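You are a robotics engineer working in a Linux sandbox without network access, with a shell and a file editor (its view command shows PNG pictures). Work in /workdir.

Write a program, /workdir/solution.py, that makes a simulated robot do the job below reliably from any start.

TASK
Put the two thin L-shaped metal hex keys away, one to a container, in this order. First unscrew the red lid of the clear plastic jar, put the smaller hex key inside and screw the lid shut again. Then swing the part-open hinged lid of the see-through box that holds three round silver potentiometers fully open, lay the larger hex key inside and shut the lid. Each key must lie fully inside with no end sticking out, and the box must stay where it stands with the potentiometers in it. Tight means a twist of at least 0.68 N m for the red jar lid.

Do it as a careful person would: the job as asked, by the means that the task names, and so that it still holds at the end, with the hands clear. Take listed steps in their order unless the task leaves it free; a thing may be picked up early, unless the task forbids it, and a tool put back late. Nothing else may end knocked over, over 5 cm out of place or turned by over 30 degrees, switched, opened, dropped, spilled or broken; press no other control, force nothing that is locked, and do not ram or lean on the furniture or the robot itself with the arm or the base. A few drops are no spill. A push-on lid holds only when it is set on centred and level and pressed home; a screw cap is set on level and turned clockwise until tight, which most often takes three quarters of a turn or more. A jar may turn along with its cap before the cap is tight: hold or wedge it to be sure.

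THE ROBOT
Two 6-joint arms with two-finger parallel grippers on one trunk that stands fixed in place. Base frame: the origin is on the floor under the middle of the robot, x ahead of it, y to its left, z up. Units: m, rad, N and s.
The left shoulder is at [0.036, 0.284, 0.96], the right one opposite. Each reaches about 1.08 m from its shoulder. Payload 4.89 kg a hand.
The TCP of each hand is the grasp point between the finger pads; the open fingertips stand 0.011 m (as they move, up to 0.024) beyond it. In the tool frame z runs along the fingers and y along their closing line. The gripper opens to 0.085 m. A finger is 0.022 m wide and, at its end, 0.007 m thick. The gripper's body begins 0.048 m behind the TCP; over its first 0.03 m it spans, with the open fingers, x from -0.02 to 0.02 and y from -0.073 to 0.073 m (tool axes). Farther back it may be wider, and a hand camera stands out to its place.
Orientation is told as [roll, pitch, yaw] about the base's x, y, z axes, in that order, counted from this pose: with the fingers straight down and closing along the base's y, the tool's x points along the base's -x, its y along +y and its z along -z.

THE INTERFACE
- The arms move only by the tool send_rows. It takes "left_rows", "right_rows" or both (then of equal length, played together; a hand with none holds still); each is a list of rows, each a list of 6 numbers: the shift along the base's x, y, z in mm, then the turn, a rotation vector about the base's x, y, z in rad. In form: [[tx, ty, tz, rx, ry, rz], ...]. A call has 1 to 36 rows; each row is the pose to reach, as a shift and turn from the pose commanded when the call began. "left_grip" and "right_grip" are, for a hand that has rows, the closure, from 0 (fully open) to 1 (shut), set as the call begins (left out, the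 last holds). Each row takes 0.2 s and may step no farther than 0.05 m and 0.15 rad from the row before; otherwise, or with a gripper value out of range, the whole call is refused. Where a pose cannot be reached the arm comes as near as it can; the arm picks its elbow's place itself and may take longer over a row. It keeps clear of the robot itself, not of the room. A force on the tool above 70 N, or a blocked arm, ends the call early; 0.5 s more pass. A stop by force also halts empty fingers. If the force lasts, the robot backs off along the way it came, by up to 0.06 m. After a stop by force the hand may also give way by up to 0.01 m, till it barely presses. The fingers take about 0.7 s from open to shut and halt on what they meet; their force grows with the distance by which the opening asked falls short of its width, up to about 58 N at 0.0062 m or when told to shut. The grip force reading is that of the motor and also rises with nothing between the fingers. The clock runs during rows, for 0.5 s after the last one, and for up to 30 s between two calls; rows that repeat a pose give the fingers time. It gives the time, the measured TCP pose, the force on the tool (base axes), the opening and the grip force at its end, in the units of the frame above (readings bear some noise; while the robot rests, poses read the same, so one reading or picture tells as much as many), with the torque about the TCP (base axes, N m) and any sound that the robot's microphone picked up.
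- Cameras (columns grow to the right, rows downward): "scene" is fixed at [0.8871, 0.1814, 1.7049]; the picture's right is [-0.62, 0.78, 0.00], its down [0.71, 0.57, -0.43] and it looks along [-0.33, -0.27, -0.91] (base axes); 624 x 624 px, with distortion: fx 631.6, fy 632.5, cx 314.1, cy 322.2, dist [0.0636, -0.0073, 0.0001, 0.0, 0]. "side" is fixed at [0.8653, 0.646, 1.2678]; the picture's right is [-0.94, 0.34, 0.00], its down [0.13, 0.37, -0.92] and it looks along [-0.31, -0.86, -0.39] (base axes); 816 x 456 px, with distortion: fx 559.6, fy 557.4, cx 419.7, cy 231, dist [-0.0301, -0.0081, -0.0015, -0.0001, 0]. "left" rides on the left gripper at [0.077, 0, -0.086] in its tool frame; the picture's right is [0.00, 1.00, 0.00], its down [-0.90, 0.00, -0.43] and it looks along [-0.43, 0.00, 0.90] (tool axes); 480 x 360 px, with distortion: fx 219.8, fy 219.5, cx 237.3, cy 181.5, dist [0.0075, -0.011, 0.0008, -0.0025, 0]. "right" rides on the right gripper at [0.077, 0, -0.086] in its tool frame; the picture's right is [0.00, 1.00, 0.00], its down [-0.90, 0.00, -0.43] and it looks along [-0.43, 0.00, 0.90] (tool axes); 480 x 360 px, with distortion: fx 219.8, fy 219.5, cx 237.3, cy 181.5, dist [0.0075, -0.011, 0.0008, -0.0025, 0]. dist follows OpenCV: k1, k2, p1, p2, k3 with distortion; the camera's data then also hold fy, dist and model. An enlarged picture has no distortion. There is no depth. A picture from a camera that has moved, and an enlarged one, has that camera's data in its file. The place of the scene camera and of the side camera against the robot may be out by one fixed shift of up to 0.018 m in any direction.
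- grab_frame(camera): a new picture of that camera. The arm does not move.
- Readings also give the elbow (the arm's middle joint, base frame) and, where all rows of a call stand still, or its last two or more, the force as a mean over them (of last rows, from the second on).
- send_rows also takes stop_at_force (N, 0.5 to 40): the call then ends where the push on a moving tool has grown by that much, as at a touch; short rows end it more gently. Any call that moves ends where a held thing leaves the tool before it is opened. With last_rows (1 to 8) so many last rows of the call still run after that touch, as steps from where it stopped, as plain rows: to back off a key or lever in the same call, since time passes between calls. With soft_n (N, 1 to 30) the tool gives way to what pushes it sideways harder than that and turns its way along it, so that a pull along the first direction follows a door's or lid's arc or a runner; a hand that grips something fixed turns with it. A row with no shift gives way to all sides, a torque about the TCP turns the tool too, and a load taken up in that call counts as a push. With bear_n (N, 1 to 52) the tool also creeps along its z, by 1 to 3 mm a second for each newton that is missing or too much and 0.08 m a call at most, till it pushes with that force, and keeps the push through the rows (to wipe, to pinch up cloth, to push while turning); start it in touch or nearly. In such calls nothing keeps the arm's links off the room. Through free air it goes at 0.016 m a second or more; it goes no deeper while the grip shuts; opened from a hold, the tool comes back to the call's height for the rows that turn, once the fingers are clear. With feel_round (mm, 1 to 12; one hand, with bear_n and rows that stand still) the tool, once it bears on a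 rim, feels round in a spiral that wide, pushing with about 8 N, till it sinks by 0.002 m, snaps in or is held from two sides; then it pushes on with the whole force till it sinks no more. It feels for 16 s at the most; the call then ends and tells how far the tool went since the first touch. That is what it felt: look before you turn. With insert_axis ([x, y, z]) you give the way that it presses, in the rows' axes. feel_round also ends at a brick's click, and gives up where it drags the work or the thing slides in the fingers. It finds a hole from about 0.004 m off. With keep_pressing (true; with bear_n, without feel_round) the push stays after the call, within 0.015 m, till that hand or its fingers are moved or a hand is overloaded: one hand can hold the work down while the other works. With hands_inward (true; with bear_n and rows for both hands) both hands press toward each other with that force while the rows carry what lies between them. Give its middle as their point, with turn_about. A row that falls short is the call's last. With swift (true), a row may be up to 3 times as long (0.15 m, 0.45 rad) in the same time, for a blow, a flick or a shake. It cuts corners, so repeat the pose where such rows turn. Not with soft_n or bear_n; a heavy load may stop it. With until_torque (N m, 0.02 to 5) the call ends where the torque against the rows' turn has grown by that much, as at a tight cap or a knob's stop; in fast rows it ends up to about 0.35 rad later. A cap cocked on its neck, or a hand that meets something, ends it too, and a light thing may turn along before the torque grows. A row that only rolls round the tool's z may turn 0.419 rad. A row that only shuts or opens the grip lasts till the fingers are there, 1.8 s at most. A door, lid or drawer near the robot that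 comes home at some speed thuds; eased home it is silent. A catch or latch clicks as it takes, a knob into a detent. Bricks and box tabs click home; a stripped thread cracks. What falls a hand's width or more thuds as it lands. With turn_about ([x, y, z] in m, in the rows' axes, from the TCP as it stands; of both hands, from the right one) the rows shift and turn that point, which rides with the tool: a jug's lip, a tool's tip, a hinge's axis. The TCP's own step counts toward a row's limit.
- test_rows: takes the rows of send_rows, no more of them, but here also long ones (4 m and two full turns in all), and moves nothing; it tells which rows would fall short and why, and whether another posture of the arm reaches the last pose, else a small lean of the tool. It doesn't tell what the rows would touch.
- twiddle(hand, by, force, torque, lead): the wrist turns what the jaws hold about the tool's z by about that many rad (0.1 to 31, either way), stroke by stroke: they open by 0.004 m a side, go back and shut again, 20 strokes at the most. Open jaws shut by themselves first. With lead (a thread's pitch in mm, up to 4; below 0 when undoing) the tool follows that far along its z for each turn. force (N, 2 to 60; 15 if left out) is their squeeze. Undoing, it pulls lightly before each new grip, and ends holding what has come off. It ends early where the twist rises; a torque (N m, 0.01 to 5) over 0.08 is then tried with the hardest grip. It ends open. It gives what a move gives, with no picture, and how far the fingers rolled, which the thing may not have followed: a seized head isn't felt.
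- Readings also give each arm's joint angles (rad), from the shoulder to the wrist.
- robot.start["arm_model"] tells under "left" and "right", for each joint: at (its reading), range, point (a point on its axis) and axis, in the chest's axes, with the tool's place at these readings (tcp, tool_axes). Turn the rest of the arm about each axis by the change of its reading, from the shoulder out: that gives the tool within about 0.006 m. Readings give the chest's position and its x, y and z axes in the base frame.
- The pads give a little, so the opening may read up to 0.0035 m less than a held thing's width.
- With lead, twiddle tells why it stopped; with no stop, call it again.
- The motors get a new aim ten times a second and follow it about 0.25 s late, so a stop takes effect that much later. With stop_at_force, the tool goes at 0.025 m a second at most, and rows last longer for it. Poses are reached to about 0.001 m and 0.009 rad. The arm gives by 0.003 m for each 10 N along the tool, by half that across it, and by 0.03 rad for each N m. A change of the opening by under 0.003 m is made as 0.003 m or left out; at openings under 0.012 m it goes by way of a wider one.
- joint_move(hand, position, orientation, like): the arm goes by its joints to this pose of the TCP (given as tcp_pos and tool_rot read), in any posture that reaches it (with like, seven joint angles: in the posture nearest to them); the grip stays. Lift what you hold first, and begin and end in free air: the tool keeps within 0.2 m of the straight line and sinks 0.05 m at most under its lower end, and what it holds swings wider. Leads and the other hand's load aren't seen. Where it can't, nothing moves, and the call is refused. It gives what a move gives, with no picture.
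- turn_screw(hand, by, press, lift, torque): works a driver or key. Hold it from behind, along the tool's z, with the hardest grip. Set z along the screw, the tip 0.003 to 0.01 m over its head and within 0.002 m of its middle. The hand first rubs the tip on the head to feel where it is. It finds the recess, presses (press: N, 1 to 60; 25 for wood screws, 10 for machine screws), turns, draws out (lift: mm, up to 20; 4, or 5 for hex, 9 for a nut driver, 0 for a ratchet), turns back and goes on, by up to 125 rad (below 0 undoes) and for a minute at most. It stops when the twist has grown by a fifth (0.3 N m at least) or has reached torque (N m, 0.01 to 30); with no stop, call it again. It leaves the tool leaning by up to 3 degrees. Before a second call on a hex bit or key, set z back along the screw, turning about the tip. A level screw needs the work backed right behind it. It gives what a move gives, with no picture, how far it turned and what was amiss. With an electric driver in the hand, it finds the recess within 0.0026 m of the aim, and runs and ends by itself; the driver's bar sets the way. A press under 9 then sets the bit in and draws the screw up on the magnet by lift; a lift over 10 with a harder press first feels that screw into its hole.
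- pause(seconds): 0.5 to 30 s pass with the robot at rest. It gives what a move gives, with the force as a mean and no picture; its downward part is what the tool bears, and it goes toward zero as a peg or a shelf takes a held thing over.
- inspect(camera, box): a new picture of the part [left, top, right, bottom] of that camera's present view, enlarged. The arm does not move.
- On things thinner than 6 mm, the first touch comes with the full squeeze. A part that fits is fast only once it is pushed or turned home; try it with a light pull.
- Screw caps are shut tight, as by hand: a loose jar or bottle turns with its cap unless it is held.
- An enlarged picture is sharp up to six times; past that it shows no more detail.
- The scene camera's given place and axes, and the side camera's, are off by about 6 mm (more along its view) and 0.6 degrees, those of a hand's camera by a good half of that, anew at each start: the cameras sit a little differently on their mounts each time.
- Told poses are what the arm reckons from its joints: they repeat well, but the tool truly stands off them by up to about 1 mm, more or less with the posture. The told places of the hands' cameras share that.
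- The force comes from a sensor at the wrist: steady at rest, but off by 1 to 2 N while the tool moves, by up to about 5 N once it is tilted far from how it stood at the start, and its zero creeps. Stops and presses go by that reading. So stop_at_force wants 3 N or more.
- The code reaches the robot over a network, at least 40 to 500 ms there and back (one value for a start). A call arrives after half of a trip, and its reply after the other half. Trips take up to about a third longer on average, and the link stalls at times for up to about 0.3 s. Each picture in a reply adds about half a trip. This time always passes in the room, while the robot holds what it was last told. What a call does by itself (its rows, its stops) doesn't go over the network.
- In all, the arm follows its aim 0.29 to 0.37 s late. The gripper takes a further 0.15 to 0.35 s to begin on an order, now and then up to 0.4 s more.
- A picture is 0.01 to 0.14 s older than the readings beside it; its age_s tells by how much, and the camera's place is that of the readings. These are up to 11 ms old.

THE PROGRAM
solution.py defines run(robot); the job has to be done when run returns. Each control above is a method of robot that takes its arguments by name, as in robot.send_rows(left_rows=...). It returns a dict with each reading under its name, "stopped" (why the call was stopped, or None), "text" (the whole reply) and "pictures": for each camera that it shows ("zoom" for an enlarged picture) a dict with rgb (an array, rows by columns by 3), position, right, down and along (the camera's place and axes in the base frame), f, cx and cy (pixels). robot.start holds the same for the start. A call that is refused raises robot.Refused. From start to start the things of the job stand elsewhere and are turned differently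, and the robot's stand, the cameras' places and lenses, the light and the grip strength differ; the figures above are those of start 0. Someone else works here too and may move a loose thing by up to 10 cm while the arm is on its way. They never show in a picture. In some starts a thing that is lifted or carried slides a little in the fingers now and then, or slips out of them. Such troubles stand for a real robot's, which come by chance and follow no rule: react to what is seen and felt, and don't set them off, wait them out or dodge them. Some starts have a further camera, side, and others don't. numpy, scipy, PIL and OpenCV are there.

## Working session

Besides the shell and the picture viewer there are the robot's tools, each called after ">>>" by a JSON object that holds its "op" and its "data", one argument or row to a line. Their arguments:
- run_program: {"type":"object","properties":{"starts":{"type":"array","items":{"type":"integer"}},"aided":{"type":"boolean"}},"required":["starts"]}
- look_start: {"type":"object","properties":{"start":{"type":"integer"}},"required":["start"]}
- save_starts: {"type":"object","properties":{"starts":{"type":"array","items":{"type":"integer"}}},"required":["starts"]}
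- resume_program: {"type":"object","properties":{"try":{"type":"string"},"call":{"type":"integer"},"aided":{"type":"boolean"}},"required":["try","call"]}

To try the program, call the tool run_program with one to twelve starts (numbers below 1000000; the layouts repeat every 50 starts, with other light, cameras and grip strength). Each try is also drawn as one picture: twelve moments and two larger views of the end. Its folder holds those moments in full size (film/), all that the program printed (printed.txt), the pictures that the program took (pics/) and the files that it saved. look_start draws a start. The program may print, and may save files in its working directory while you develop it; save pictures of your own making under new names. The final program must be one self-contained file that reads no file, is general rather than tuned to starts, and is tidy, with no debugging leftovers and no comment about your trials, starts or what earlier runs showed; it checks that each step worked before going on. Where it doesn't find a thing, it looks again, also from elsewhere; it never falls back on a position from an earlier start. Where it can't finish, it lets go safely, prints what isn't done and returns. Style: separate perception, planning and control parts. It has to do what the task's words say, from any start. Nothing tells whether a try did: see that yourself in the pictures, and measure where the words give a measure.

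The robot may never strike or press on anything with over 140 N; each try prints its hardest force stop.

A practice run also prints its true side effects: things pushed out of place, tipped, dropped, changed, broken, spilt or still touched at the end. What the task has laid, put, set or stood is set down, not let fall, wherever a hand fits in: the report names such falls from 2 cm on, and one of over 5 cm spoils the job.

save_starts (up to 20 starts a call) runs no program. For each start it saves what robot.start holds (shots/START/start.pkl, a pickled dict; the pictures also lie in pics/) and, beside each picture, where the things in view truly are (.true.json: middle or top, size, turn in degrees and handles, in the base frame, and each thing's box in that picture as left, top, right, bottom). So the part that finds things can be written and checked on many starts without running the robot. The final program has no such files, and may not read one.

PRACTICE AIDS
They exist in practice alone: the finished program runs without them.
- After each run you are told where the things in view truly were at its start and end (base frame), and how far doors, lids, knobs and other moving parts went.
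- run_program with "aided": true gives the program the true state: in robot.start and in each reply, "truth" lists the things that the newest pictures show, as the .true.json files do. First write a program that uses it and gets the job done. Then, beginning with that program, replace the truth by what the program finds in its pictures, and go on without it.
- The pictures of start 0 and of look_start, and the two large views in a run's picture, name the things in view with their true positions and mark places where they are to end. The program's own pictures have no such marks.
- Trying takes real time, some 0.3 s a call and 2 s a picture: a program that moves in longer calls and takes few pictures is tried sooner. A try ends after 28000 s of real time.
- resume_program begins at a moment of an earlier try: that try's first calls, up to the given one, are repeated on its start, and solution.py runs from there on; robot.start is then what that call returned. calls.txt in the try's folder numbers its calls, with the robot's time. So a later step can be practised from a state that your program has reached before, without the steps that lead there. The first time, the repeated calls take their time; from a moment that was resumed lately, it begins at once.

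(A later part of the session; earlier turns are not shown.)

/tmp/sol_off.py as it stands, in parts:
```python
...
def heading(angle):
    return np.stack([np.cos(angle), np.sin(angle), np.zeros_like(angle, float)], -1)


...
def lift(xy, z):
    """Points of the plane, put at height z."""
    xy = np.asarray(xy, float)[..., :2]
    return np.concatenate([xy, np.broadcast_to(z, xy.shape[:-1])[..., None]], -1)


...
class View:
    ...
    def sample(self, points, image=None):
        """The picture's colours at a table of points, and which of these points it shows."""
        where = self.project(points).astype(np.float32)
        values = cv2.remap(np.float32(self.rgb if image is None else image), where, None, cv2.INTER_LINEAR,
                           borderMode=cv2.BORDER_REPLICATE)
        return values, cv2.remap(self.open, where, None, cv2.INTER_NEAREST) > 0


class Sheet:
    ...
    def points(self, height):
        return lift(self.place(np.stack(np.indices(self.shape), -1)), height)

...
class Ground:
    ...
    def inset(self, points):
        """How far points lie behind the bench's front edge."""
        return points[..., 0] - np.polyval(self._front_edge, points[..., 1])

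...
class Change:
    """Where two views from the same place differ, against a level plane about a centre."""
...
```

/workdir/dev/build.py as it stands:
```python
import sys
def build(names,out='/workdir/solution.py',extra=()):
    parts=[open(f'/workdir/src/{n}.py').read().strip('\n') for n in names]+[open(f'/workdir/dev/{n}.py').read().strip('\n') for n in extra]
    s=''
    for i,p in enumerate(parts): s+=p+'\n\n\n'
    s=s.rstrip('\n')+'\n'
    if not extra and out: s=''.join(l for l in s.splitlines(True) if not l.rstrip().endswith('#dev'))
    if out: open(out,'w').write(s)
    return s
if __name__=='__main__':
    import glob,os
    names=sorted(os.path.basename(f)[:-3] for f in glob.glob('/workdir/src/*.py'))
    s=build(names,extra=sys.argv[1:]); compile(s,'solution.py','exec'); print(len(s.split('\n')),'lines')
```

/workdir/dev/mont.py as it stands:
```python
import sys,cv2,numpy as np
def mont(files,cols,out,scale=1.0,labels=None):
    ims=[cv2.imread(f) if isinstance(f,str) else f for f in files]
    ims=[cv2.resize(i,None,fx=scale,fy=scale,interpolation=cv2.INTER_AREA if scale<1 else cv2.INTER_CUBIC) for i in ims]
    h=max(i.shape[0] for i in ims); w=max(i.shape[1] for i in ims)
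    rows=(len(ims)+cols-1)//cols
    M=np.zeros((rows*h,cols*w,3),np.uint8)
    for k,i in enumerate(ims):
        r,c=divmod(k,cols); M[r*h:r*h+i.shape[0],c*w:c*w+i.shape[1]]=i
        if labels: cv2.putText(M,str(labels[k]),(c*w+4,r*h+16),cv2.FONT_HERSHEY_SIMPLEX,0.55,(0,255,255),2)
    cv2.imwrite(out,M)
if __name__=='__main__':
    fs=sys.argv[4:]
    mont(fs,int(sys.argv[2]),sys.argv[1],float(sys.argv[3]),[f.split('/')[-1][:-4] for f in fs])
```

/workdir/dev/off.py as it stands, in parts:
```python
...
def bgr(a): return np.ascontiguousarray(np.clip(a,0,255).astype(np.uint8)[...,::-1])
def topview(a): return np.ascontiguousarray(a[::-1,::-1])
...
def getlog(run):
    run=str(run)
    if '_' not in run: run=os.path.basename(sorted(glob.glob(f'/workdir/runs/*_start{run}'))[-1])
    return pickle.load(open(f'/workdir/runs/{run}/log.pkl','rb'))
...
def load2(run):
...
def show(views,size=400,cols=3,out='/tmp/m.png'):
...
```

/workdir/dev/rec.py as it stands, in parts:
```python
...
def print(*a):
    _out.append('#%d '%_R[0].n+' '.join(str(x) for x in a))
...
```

View /tmp/m.png

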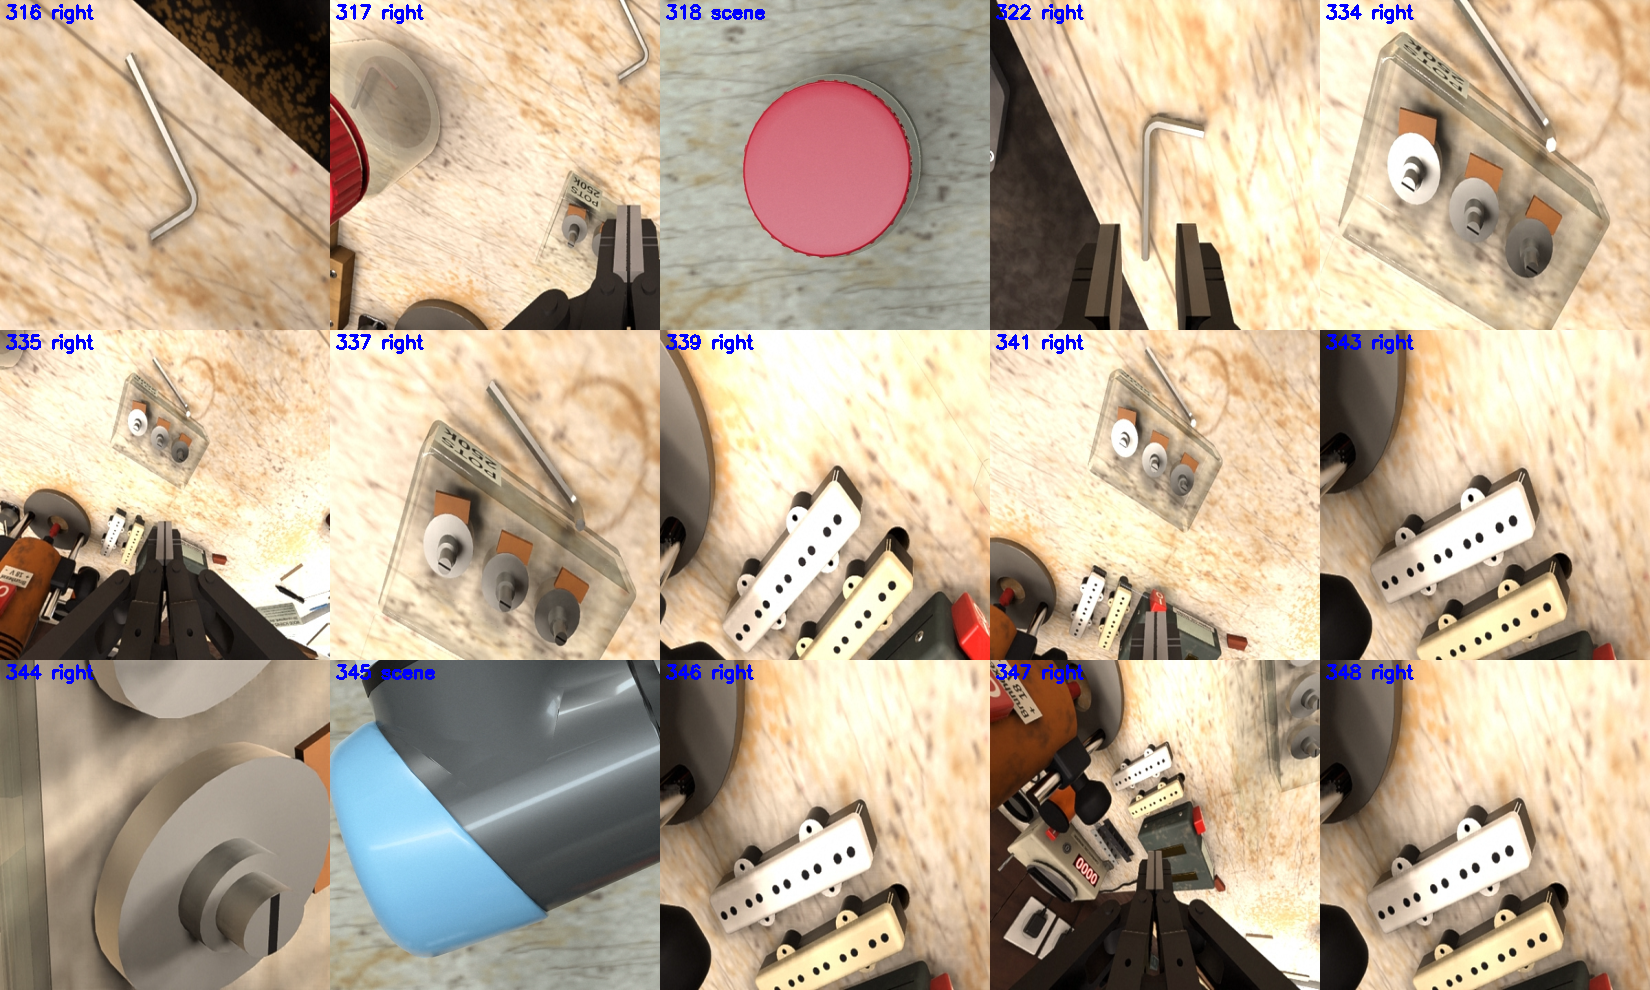

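```bash
cd /workdir && cat src/20_view.py | sed -n 1,80p; grep -n "def close_up" -A22 src/40_control.py; cat > /tmp/b3.py <<'E'
exec(open('/workdir/dev/off.py').read())
for f in sorted(glob.glob('runs/02[2-8]*/log.pkl')):
    run=f.split('/')[1]; log,ex=getlog(run)
    s=[e['call'] for e in log if e['pictures'] and '_scene_views' in (e['tag'] or '')]
    if len(s)>4: print(run,s[4:])
E
python /tmp/b3.py
```

```text
# ======================================================================================
# Perception: cameras
# ======================================================================================

class View:
    """A picture and its camera. The correction is the camera's true pose in its told frame."""

    def __init__(self, camera, picture, correction, hidden_by):
        self.camera, self.rgb = camera, picture['rgb']
        self.told = Pose(np.array(picture['position'], float),
                         np.column_stack([picture['right'], picture['down'], picture['along']]))
        self.correction = correction
        self.focal = np.array([picture['f'], picture.get('fy') or picture['f']])
        self.centre = np.array([picture['cx'], picture['cy']])
        self.distortion = picture.get('dist')
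        self.size = np.array(self.rgb.shape[1::-1])
        self.open = np.ones(self.rgb.shape[:2], np.uint8)
        for part in hidden_by:
            outline = cv2.convexHull(self.pixels(self.pose.local(part)).astype(np.int32))
            cv2.fillConvexPoly(self.open, outline, 0)

    @property
    def pose(self):
        return self.told.times(self.correction)

    def pixels(self, local):
        """Where points of the camera's own frame show in the picture."""
        flat = np.clip(local[..., :2] / np.maximum(local[..., 2:], 1e-3), -1.6, 1.6)
        if self.distortion is not None:
            k1, k2, p1, p2, k3 = self.distortion
            x, y, rr = flat[..., :1], flat[..., 1:], dot(flat, flat)[..., None]
            flat = flat * (1 + rr * (k1 + rr * (k2 + rr * k3)) + 2 * (p1 * y + p2 * x)) + rr * np.array([p2, p1])
        return flat * self.focal + self.centre

    def project(self, points):
        return self.pixels(self.pose.local(points))

    def rays(self, pixels):
        """Directions through pixels, in the base frame."""
        flat = (np.asarray(pixels, float) - self.centre) / self.focal
        for _ in range(4):
            flat = flat + (pixels - self.pixels(lift(flat, 1.0))) / self.focal
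        return lift(flat, 1.0) @ self.pose.R.T

    def locate(self, pixels, height):
        """Where the rays through pixels meet a level plane."""
        rays, origin = self.rays(pixels), self.pose.p
        return origin + rays * ((height - origin[2]) / rays[..., 2:])

    def sample(self, points, image=None):
        """The picture's colours at a table of points, and which of these points it shows."""
        where = self.project(points).astype(np.float32)
        values = cv2.remap(np.float32(self.rgb if image is None else image), where, None, cv2.INTER_LINEAR,
                           borderMode=cv2.BORDER_REPLICATE)
        return values, cv2.remap(self.open, where, None, cv2.INTER_NEAREST) > 0


class Sheet:
    """A level grid of square cells: rows run along x, columns along y."""

    def __init__(self, low, high, cell):
        self.low, self.cell = np.asarray(low, float)[:2], cell
        self.shape = tuple(np.round((np.asarray(high)[:2] - self.low) / cell).astype(int) + 1)

    @classmethod
    def around(cls, centre, reach, cell):
        return cls(centre[:2] - reach, centre[:2] + reach, cell)

    def points(self, height):
        return lift(self.place(np.stack(np.indices(self.shape), -1)), height)

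    def place(self, index):
        return self.low + np.asarray(index) * self.cell

    def index(self, points):
        index = np.rint((np.asarray(points)[..., :2] - self.low) / self.cell).astype(int)
        return tuple(np.clip(index[..., axis], 0, self.shape[axis] - 1) for axis in (0, 1))

116:    def close_up(self, camera, target, reach):
117-        """An enlarged picture of what lies within reach of the target."""
118-        lens = self.first_views[camera]
119-        told = self.arms[camera].pose.times(self._mounts[camera]) if camera in self.arms else lens.told
120-        local = told.times(self.corrections[camera]).local(target)
121-        half = np.clip(reach * lens.focal[0] / local[2], lens.size.min() / 12, lens.size.min() / 2 - 1)
122-        middle = np.clip(lens.pixels(local), half, lens.size - half)
123-        box = [int(edge) for edge in (*middle - half, *middle + half)]
124-        return self._view(camera, self.call('inspect', camera=camera, box=box)['pictures']['zoom'])
125-
024_start12 [121, 122, 123, 124, 172, 173, 174, 175, 234, 235, 236, 237]
024_start13 [179, 180, 181, 182]
025_start13 [371, 372, 373, 374, 463, 464, 465, 466, 507, 508, 509, 510, 551, 552, 553, 554]
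025_start19 [194, 195, 196, 197, 434, 435, 436, 437, 487, 488, 489, 490, 540, 541, 542, 543]
026_start58 [49, 50, 51, 52]
026_start76 [49, 50, 51, 52, 192, 193, 194, 195, 226, 227, 228, 229, 260, 261, 262, 263]
027_start76 [49, 50, 51, 52]
028_start82 [281, 282, 283, 284, 400, 401, 402, 403, 495, 496, 497, 498]
028_start86 [50, 51, 52, 53]
028_start87 [48, 49, 50, 51]
```

```bash
cd /workdir && cat > /tmp/b4.py <<'E'
exec(open('/workdir/dev/off.py').read())
ims=[]
for run,first in (('024_start12',172),('024_start13',179),('025_start13',371),('025_start19',434),('026_start76',192),('028_start82',495)):
    V,L=load2(run); g=L.ground
    S=[v for v in V.values() if '_scene_views' in v.tag]; A=S[:4]; B=[V[first+i] for i in range(4)]
    row = lift(np.column_stack([np.zeros(4), 0.22 * (np.arange(4) - 1.7)]), g.height)
    tiles = row + np.outer(0.13 - g.inset(row), heading(0.0))
    for i in (1,2):
        c=Change(A[i],B[i],tiles[i]); col,_=B[i].sample(c.sheet.points(g.height)); col=bgr(col)
        col[c._same==0]=(col[c._same==0]*0.5+(0,60,0)).astype(np.uint8); col[c._changed]=(255,0,255)
        ims.append(topview(col))
show(ims,size=400,cols=4)
E
python /tmp/b4.py
```

```text
(no output)
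```

View /tmp/m.png

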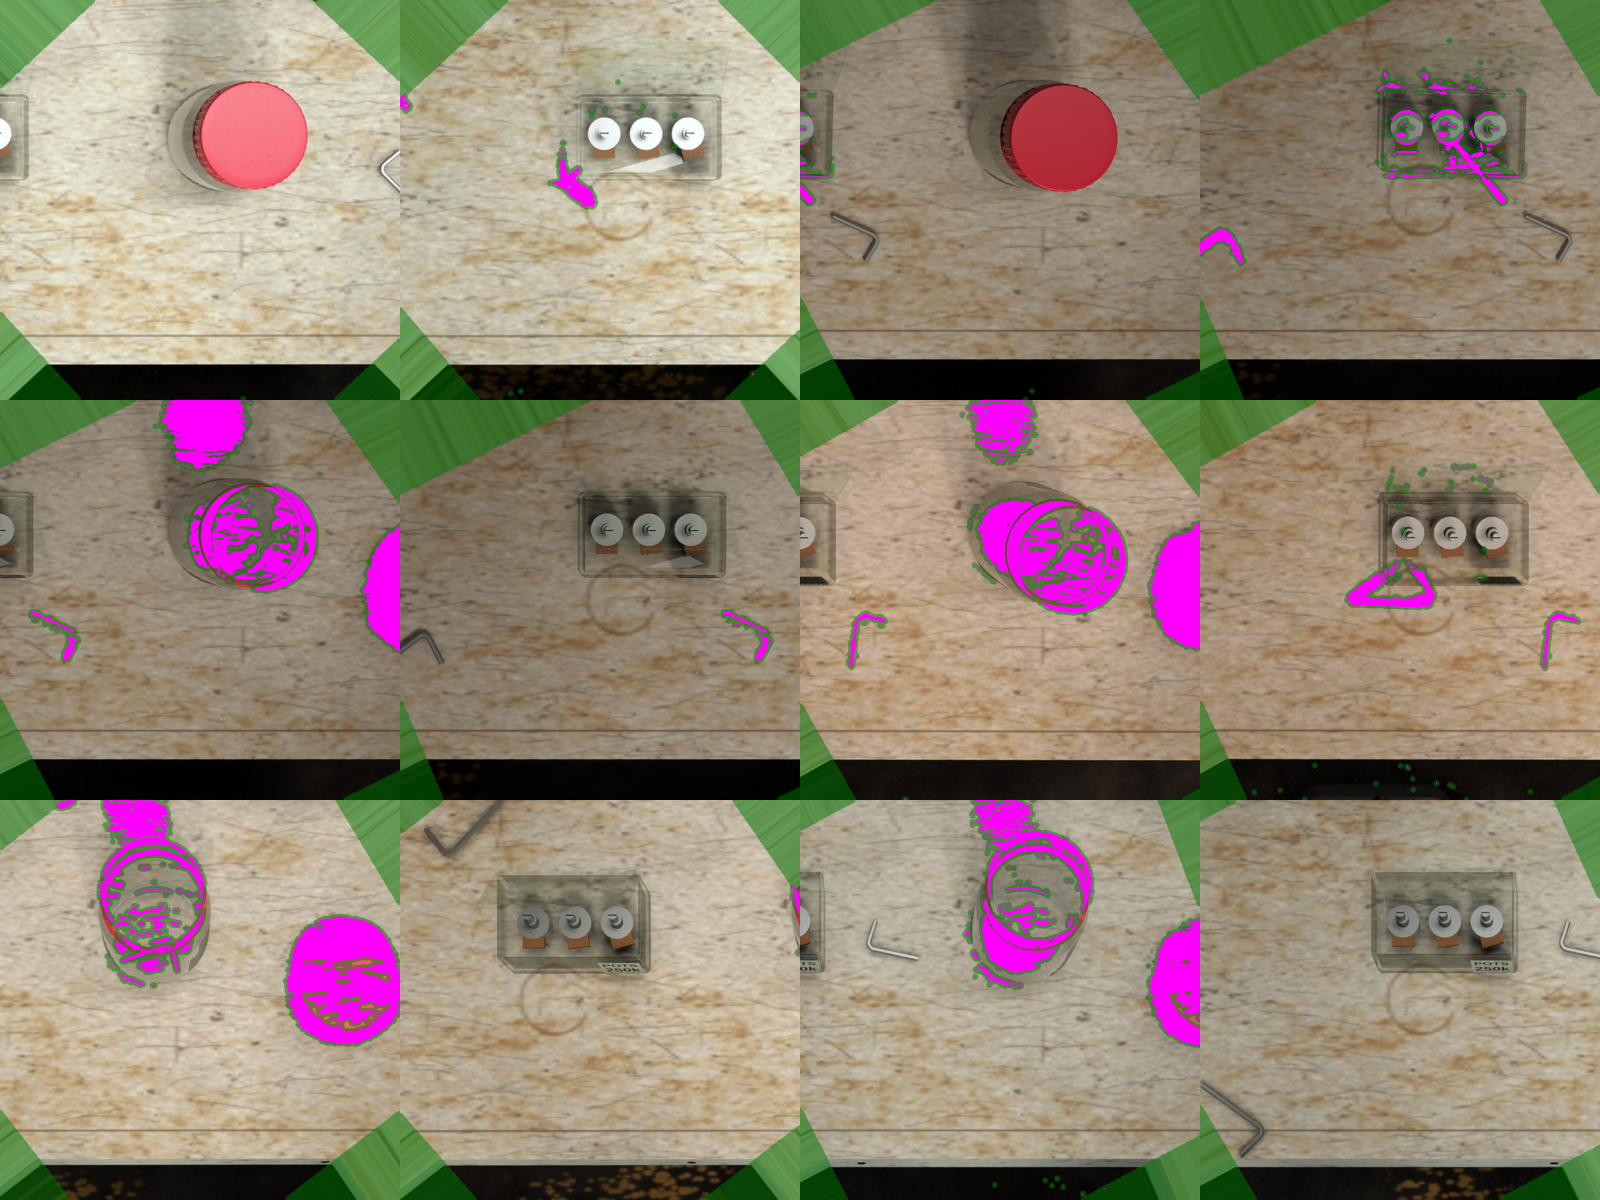

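```bash
cd /workdir && cat dev/ed.py; cat dev/mk.sh; grep -n "Lookout\|Change\|find_key\|KeySight\|while_empty\|_scene_views" dev/mock*.py dev/droptest.py dev/rec.py | head -40; grep -n "Key(" src/*.py; cat src/41_mover.py
```

```text
def sub(p,a,b):
    import glob
    p=glob.glob('/workdir/src/'+p+'*')[0]; s=open(p).read(); assert s.count(a)==1,(p,s.count(a),a); open(p,'w').write(s.replace(a,b))
#!/bin/bash
# runs the mock on two cores: mk.sh seeds...
export OMP_NUM_THREADS=1; a=(); b=(); i=0
for s in "$@"; do if (( i++ % 2 )); then b+=($s); else a+=($s); fi; done
timeout 570 python -u /workdir/dev/mock.py ${a[@]} > /tmp/m1.txt 2>&1 &
timeout 570 python -u /workdir/dev/mock.py ${b[@]} > /tmp/m2.txt 2>&1; wait; cat /tmp/m1.txt /tmp/m2.txt
dev/mock.py:114:    RoundSight.measure=BoxSight.measure=KeySight.measure=measure
dev/mock.py:119:    g['Change']=Ch; g['find_key_askew']=lambda *a: None
dev/mock.py:122:    Job.push_flap=pf; Lookout._spots=spots
src/15_shapes.py:68:class Key(NamedTuple):
src/23_keys.py:123:        key = Key(size, side, Pose(lift(sheet.place(index), height), about_z(radians(degrees))))
src/23_keys.py:166:        sunk = poses.apply(Key(size, 1, None).skeleton())[..., 2].min(-1) < foot[2]
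src/23_keys.py:173:    return Key(size, 1, poses.pick(0)) if scores.max() > least else None
class Mover:
    """Takes the hands about on free ways, one at a time: the other is parked, unless it holds the jar."""

    def __init__(self, rig, layout):
        self.arms, self.layout = list(rig.arms.values()), layout

    def relief(self, *without, arm=None):
        return self.layout.relief(without, [other for other in self.arms if other.flipped and other is not arm])

    @property
    def free_arms(self):
        return [arm for arm in self.arms if not arm.flipped]

    def parked(self, arm):
        return length(arm.pose.p - park_pose(arm).p) < 0.01

    def _travel(self, arm, goal):
        if length(arm.pose.p - goal.p) < 0.002 and length(turn_vector(arm.pose.R @ goal.R.T)) < 0.015:
            return
        plan = plan_carry if arm.load else plan_route
        stopped = arm.follow(plan(arm, self.relief(arm=arm), goal))
        if stopped or length(arm.pose.p - goal.p) > 0.005:
            raise Trouble(f'the {arm.side} hand did not get to {goal.p.round(3)}: {stopped}')

    def park(self, but=None):
        for arm in self.free_arms:
            if arm is not but and not self.parked(arm):
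                self._travel(arm, park_pose(arm))

    def go(self, arm, goal):
        self.park(but=arm)
        self._travel(arm, goal)

    def _change_posture(self, arm, change, pose):
        """Makes a change of posture at the pose or, if the joints find no way there, farther from the bench."""
        self.park()
        for back in (0.0, 0.09, 0.18):
            try:
                return change(Pose(lift(pose.backed(back).p, pose.p[2]), pose.R))
            except Trouble:
                continue
        raise Trouble(f'the {arm.side} wrist does not turn over')

    def flip(self, arm, ready):
        """Turns the arm's wrist over, to reach in from the side."""
        self._change_posture(arm, lambda pose: arm.change_posture(pose, True), ready)

    def unflip(self, arm):
        """Lets go of the jar, draws back and parks."""
        def leave_by(pose):
            arm.move(pose, 0.035)
            arm.change_posture(park_pose(arm), False)

        self.park()
        if apart(arm.pose.p, self.layout.jar) < RUN_UP - 0.005:
            arm.set_opening(FULL_OPENING)
            arm.move(arm.pose.backed(RUN_UP), 0.012)
        back, level = arm.pose.backed(0.12 if arm.pose.p[2] < self.layout.ground.height + 0.1 else 0.0), 0.25
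        self._change_posture(arm, leave_by, Pose(lift(back.p, self.layout.ground.height + level), back.R))
```

```bash
cd /workdir && sed -n 85,150p dev/mock.py; cat dev/droptest.py
```

```text
        if h and h[0]=='lid': T.lid=p.p+h[1]
        if h and h[0]=='JAR':
            T.jar=p.p+h[1]
            if h[2]: T.lid=T.jar+SHUT_JAR_HEIGHT*UP
        if VERB: builtins.print(s.n,k,len(rows),(1000*p.p).round(0),round(1000*s.w[k]),stopped or '',[f.name for f in traceback.extract_stack()][-9:-3])
        return s.out(stopped)
PF=Job.push_flap; JI=Job.__init__; JOB=[]
def ji(self,*a): JI(self,*a); JOB[:]=[self]
Job.__init__=ji
class FV:
    def __init__(s,c): s.camera=c
def patch(m):
    T=m.T; g=globals(); JOB.clear()
    def sv(rig):
        for arm in rig.arms.values():
            arm.set_opening(0.02)
            for pose in [park_pose(arm)]+survey_poses(arm)+[park_pose(arm)]: arm.follow(thinned(sweep(arm,pose),0.04))
        return T.ground
    m.pics=0
    def cu(self,c,*a): m.pics+=1; return FV(c)
    g['survey']=sv; Rig.close_up=cu
    def truth(sight):
        if sight is JAR: return Round(T.lid,True) if T.jar_covered else Round(T.jar+RING_HEIGHT*UP,False)
        if sight is LOOSE_LID: return None if T.jar_covered else Round(T.lid,True)
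        if sight is BOX: return T.box
        return T.keys.get(sight.size)
    def place(f): return f.centre if isinstance(f,Round) else f.pose.p if isinstance(f,Box) else f.middle
    def spots(self,sight,views): f=truth(sight); return [] if f is None else [lift(place(f),0.86)]
    def measure(sight,view,p,layout): f=truth(sight); return f if f is not None and apart(place(f),p)<0.025 else None
    RoundSight.measure=BoxSight.measure=KeySight.measure=measure
    g['still_there']=lambda view,top: bool(min(apart(top,T.jar),apart(top,T.lid))<0.005)
    class Ch:
        def __init__(s,*a): pass
        def area(s,holds,h): return 4e-4*((LARGE_KEY if holds.__name__=='in_box' else SMALL_KEY) in m.inside)
    g['Change']=Ch; g['find_key_askew']=lambda *a: None
    def pf(self,arm,poses):
        PF(self,arm,poses); T.box=T.box._replace(angle=FLAP_OPEN if poses[-1].p[0]>poses[0].p[0] else 0.0)
    Job.push_flap=pf; Lookout._spots=spots
if __name__=='__main__':
  for n in (map(int,sys.argv[1:]) if sys.argv[1:] else range(50)):
    m=Mock(n); patch(m); t=time.time(); lines=[]
    print=lambda *a: (lines.append(' '.join(map(str,a))),VERB and builtins.print(*a))
    try: run(m); res=''
    except Exception as e: res=' '.join(traceback.format_exc().split())[-200:]
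    builtins.print(n,m.n,'calls',m.pics,'pics',m.rows,'rows %.0fs'%(time.time()-t),len(m.inside),res,[l.replace('Trouble with ','')[:110] for l in dict.fromkeys(lines) if any(w in l for w in('rouble','BUMP','UNREACH','MOVED')) and 'left the tool' not in l][:6] or '',[l[:40] for l in lines if 'ot done' in l] or '',flush=True)
# ---- practice only: lets a key go at the wall of the box or the lid's edge and tests how it is got back ----
def _run(robot):
    rig = Rig(robot); job = Job(rig, survey(rig)); look, layout, mover = job.look, job.layout, job.mover
    rng = np.random.default_rng(int(1e6 * rig.arms['left'].pose.p[0] + 1e6*rig.readings['t']) % 1000)
    job.achieve('find the things', lambda: len(layout.keys) == 2, look.everything)
    def there_and_back():
        home = layout.jar_home
        for target in (home + (0.02, -0.06, 0), home):
            layout.jar_home = target
            try: job.put_jar_back(); print('JAR', (1000 * (layout.jar - target)).round(1))
            except Trouble as t: print('trouble', t); job.recover()
    coin = rng.random() < 0.5
    if coin: there_and_back()
    job.achieve('open the jar', job.jar_is_open, job.open_jar)
    if not coin: there_and_back()
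    for size in (SMALL_KEY, LARGE_KEY):
        drops = fails = 0
        if size is LARGE_KEY: job.achieve('open the box', job.box_is_open, job.open_box)
        while fails < 5:
            try:
                if size is LARGE_KEY:
                    if drops and job.key_is_in(size, layout.in_box, POT_HEIGHT): print('IN', robot.truth[size.name]); break
                    look.box()
                else: look.loose_lid(); look.jar()
                arm = job.fetch_key(size, layout.box.pose.p if size is LARGE_KEY else layout.jar); fails = 0
                held = arm.load.key
                if drops == 3: job.lay_aside(arm, arm); break
                for _ in range(300):
                    a = rng.uniform(0.5, 1.5) * math.pi; way = heading(a)
                    edge = way * (BOX_HALF / abs(way[:2])).min() + way * (0.002 + rng.normal() * 0.004)
                    axes = about_z(rng.uniform(0, 7)) @ arm.pose.R
                    spot = layout.box.pose.apply(edge) + (BOX_HEIGHT + 0.011) * UP if size is LARGE_KEY else layout.lid + heading(2 * a) * (LID_RADIUS + 0.003 + 0.003 * rng.normal()) + 0.01 * UP
                    pose = Pose(spot - axes @ held.middle, axes)
                    if margin_of(arm, mover.relief(), pose, np.vstack([hand_points(0.02), held.line()])): break
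                mover.go(arm, pose); arm.set_opening(0.012); job.leave_load(arm, layout.ground.height); arm.nudge(0.04 * UP, step=0.01)
                drops += 1; t = robot.truth[size.name]; print('DROP', size.name, layout.box.pose.p.round(4).tolist(), round(float(bearing(layout.box.pose.R[:,0])),3), t['centre'], t['tilt'])
            except Trouble as t:
                print('trouble', t); job.recover(); fails += 1
```

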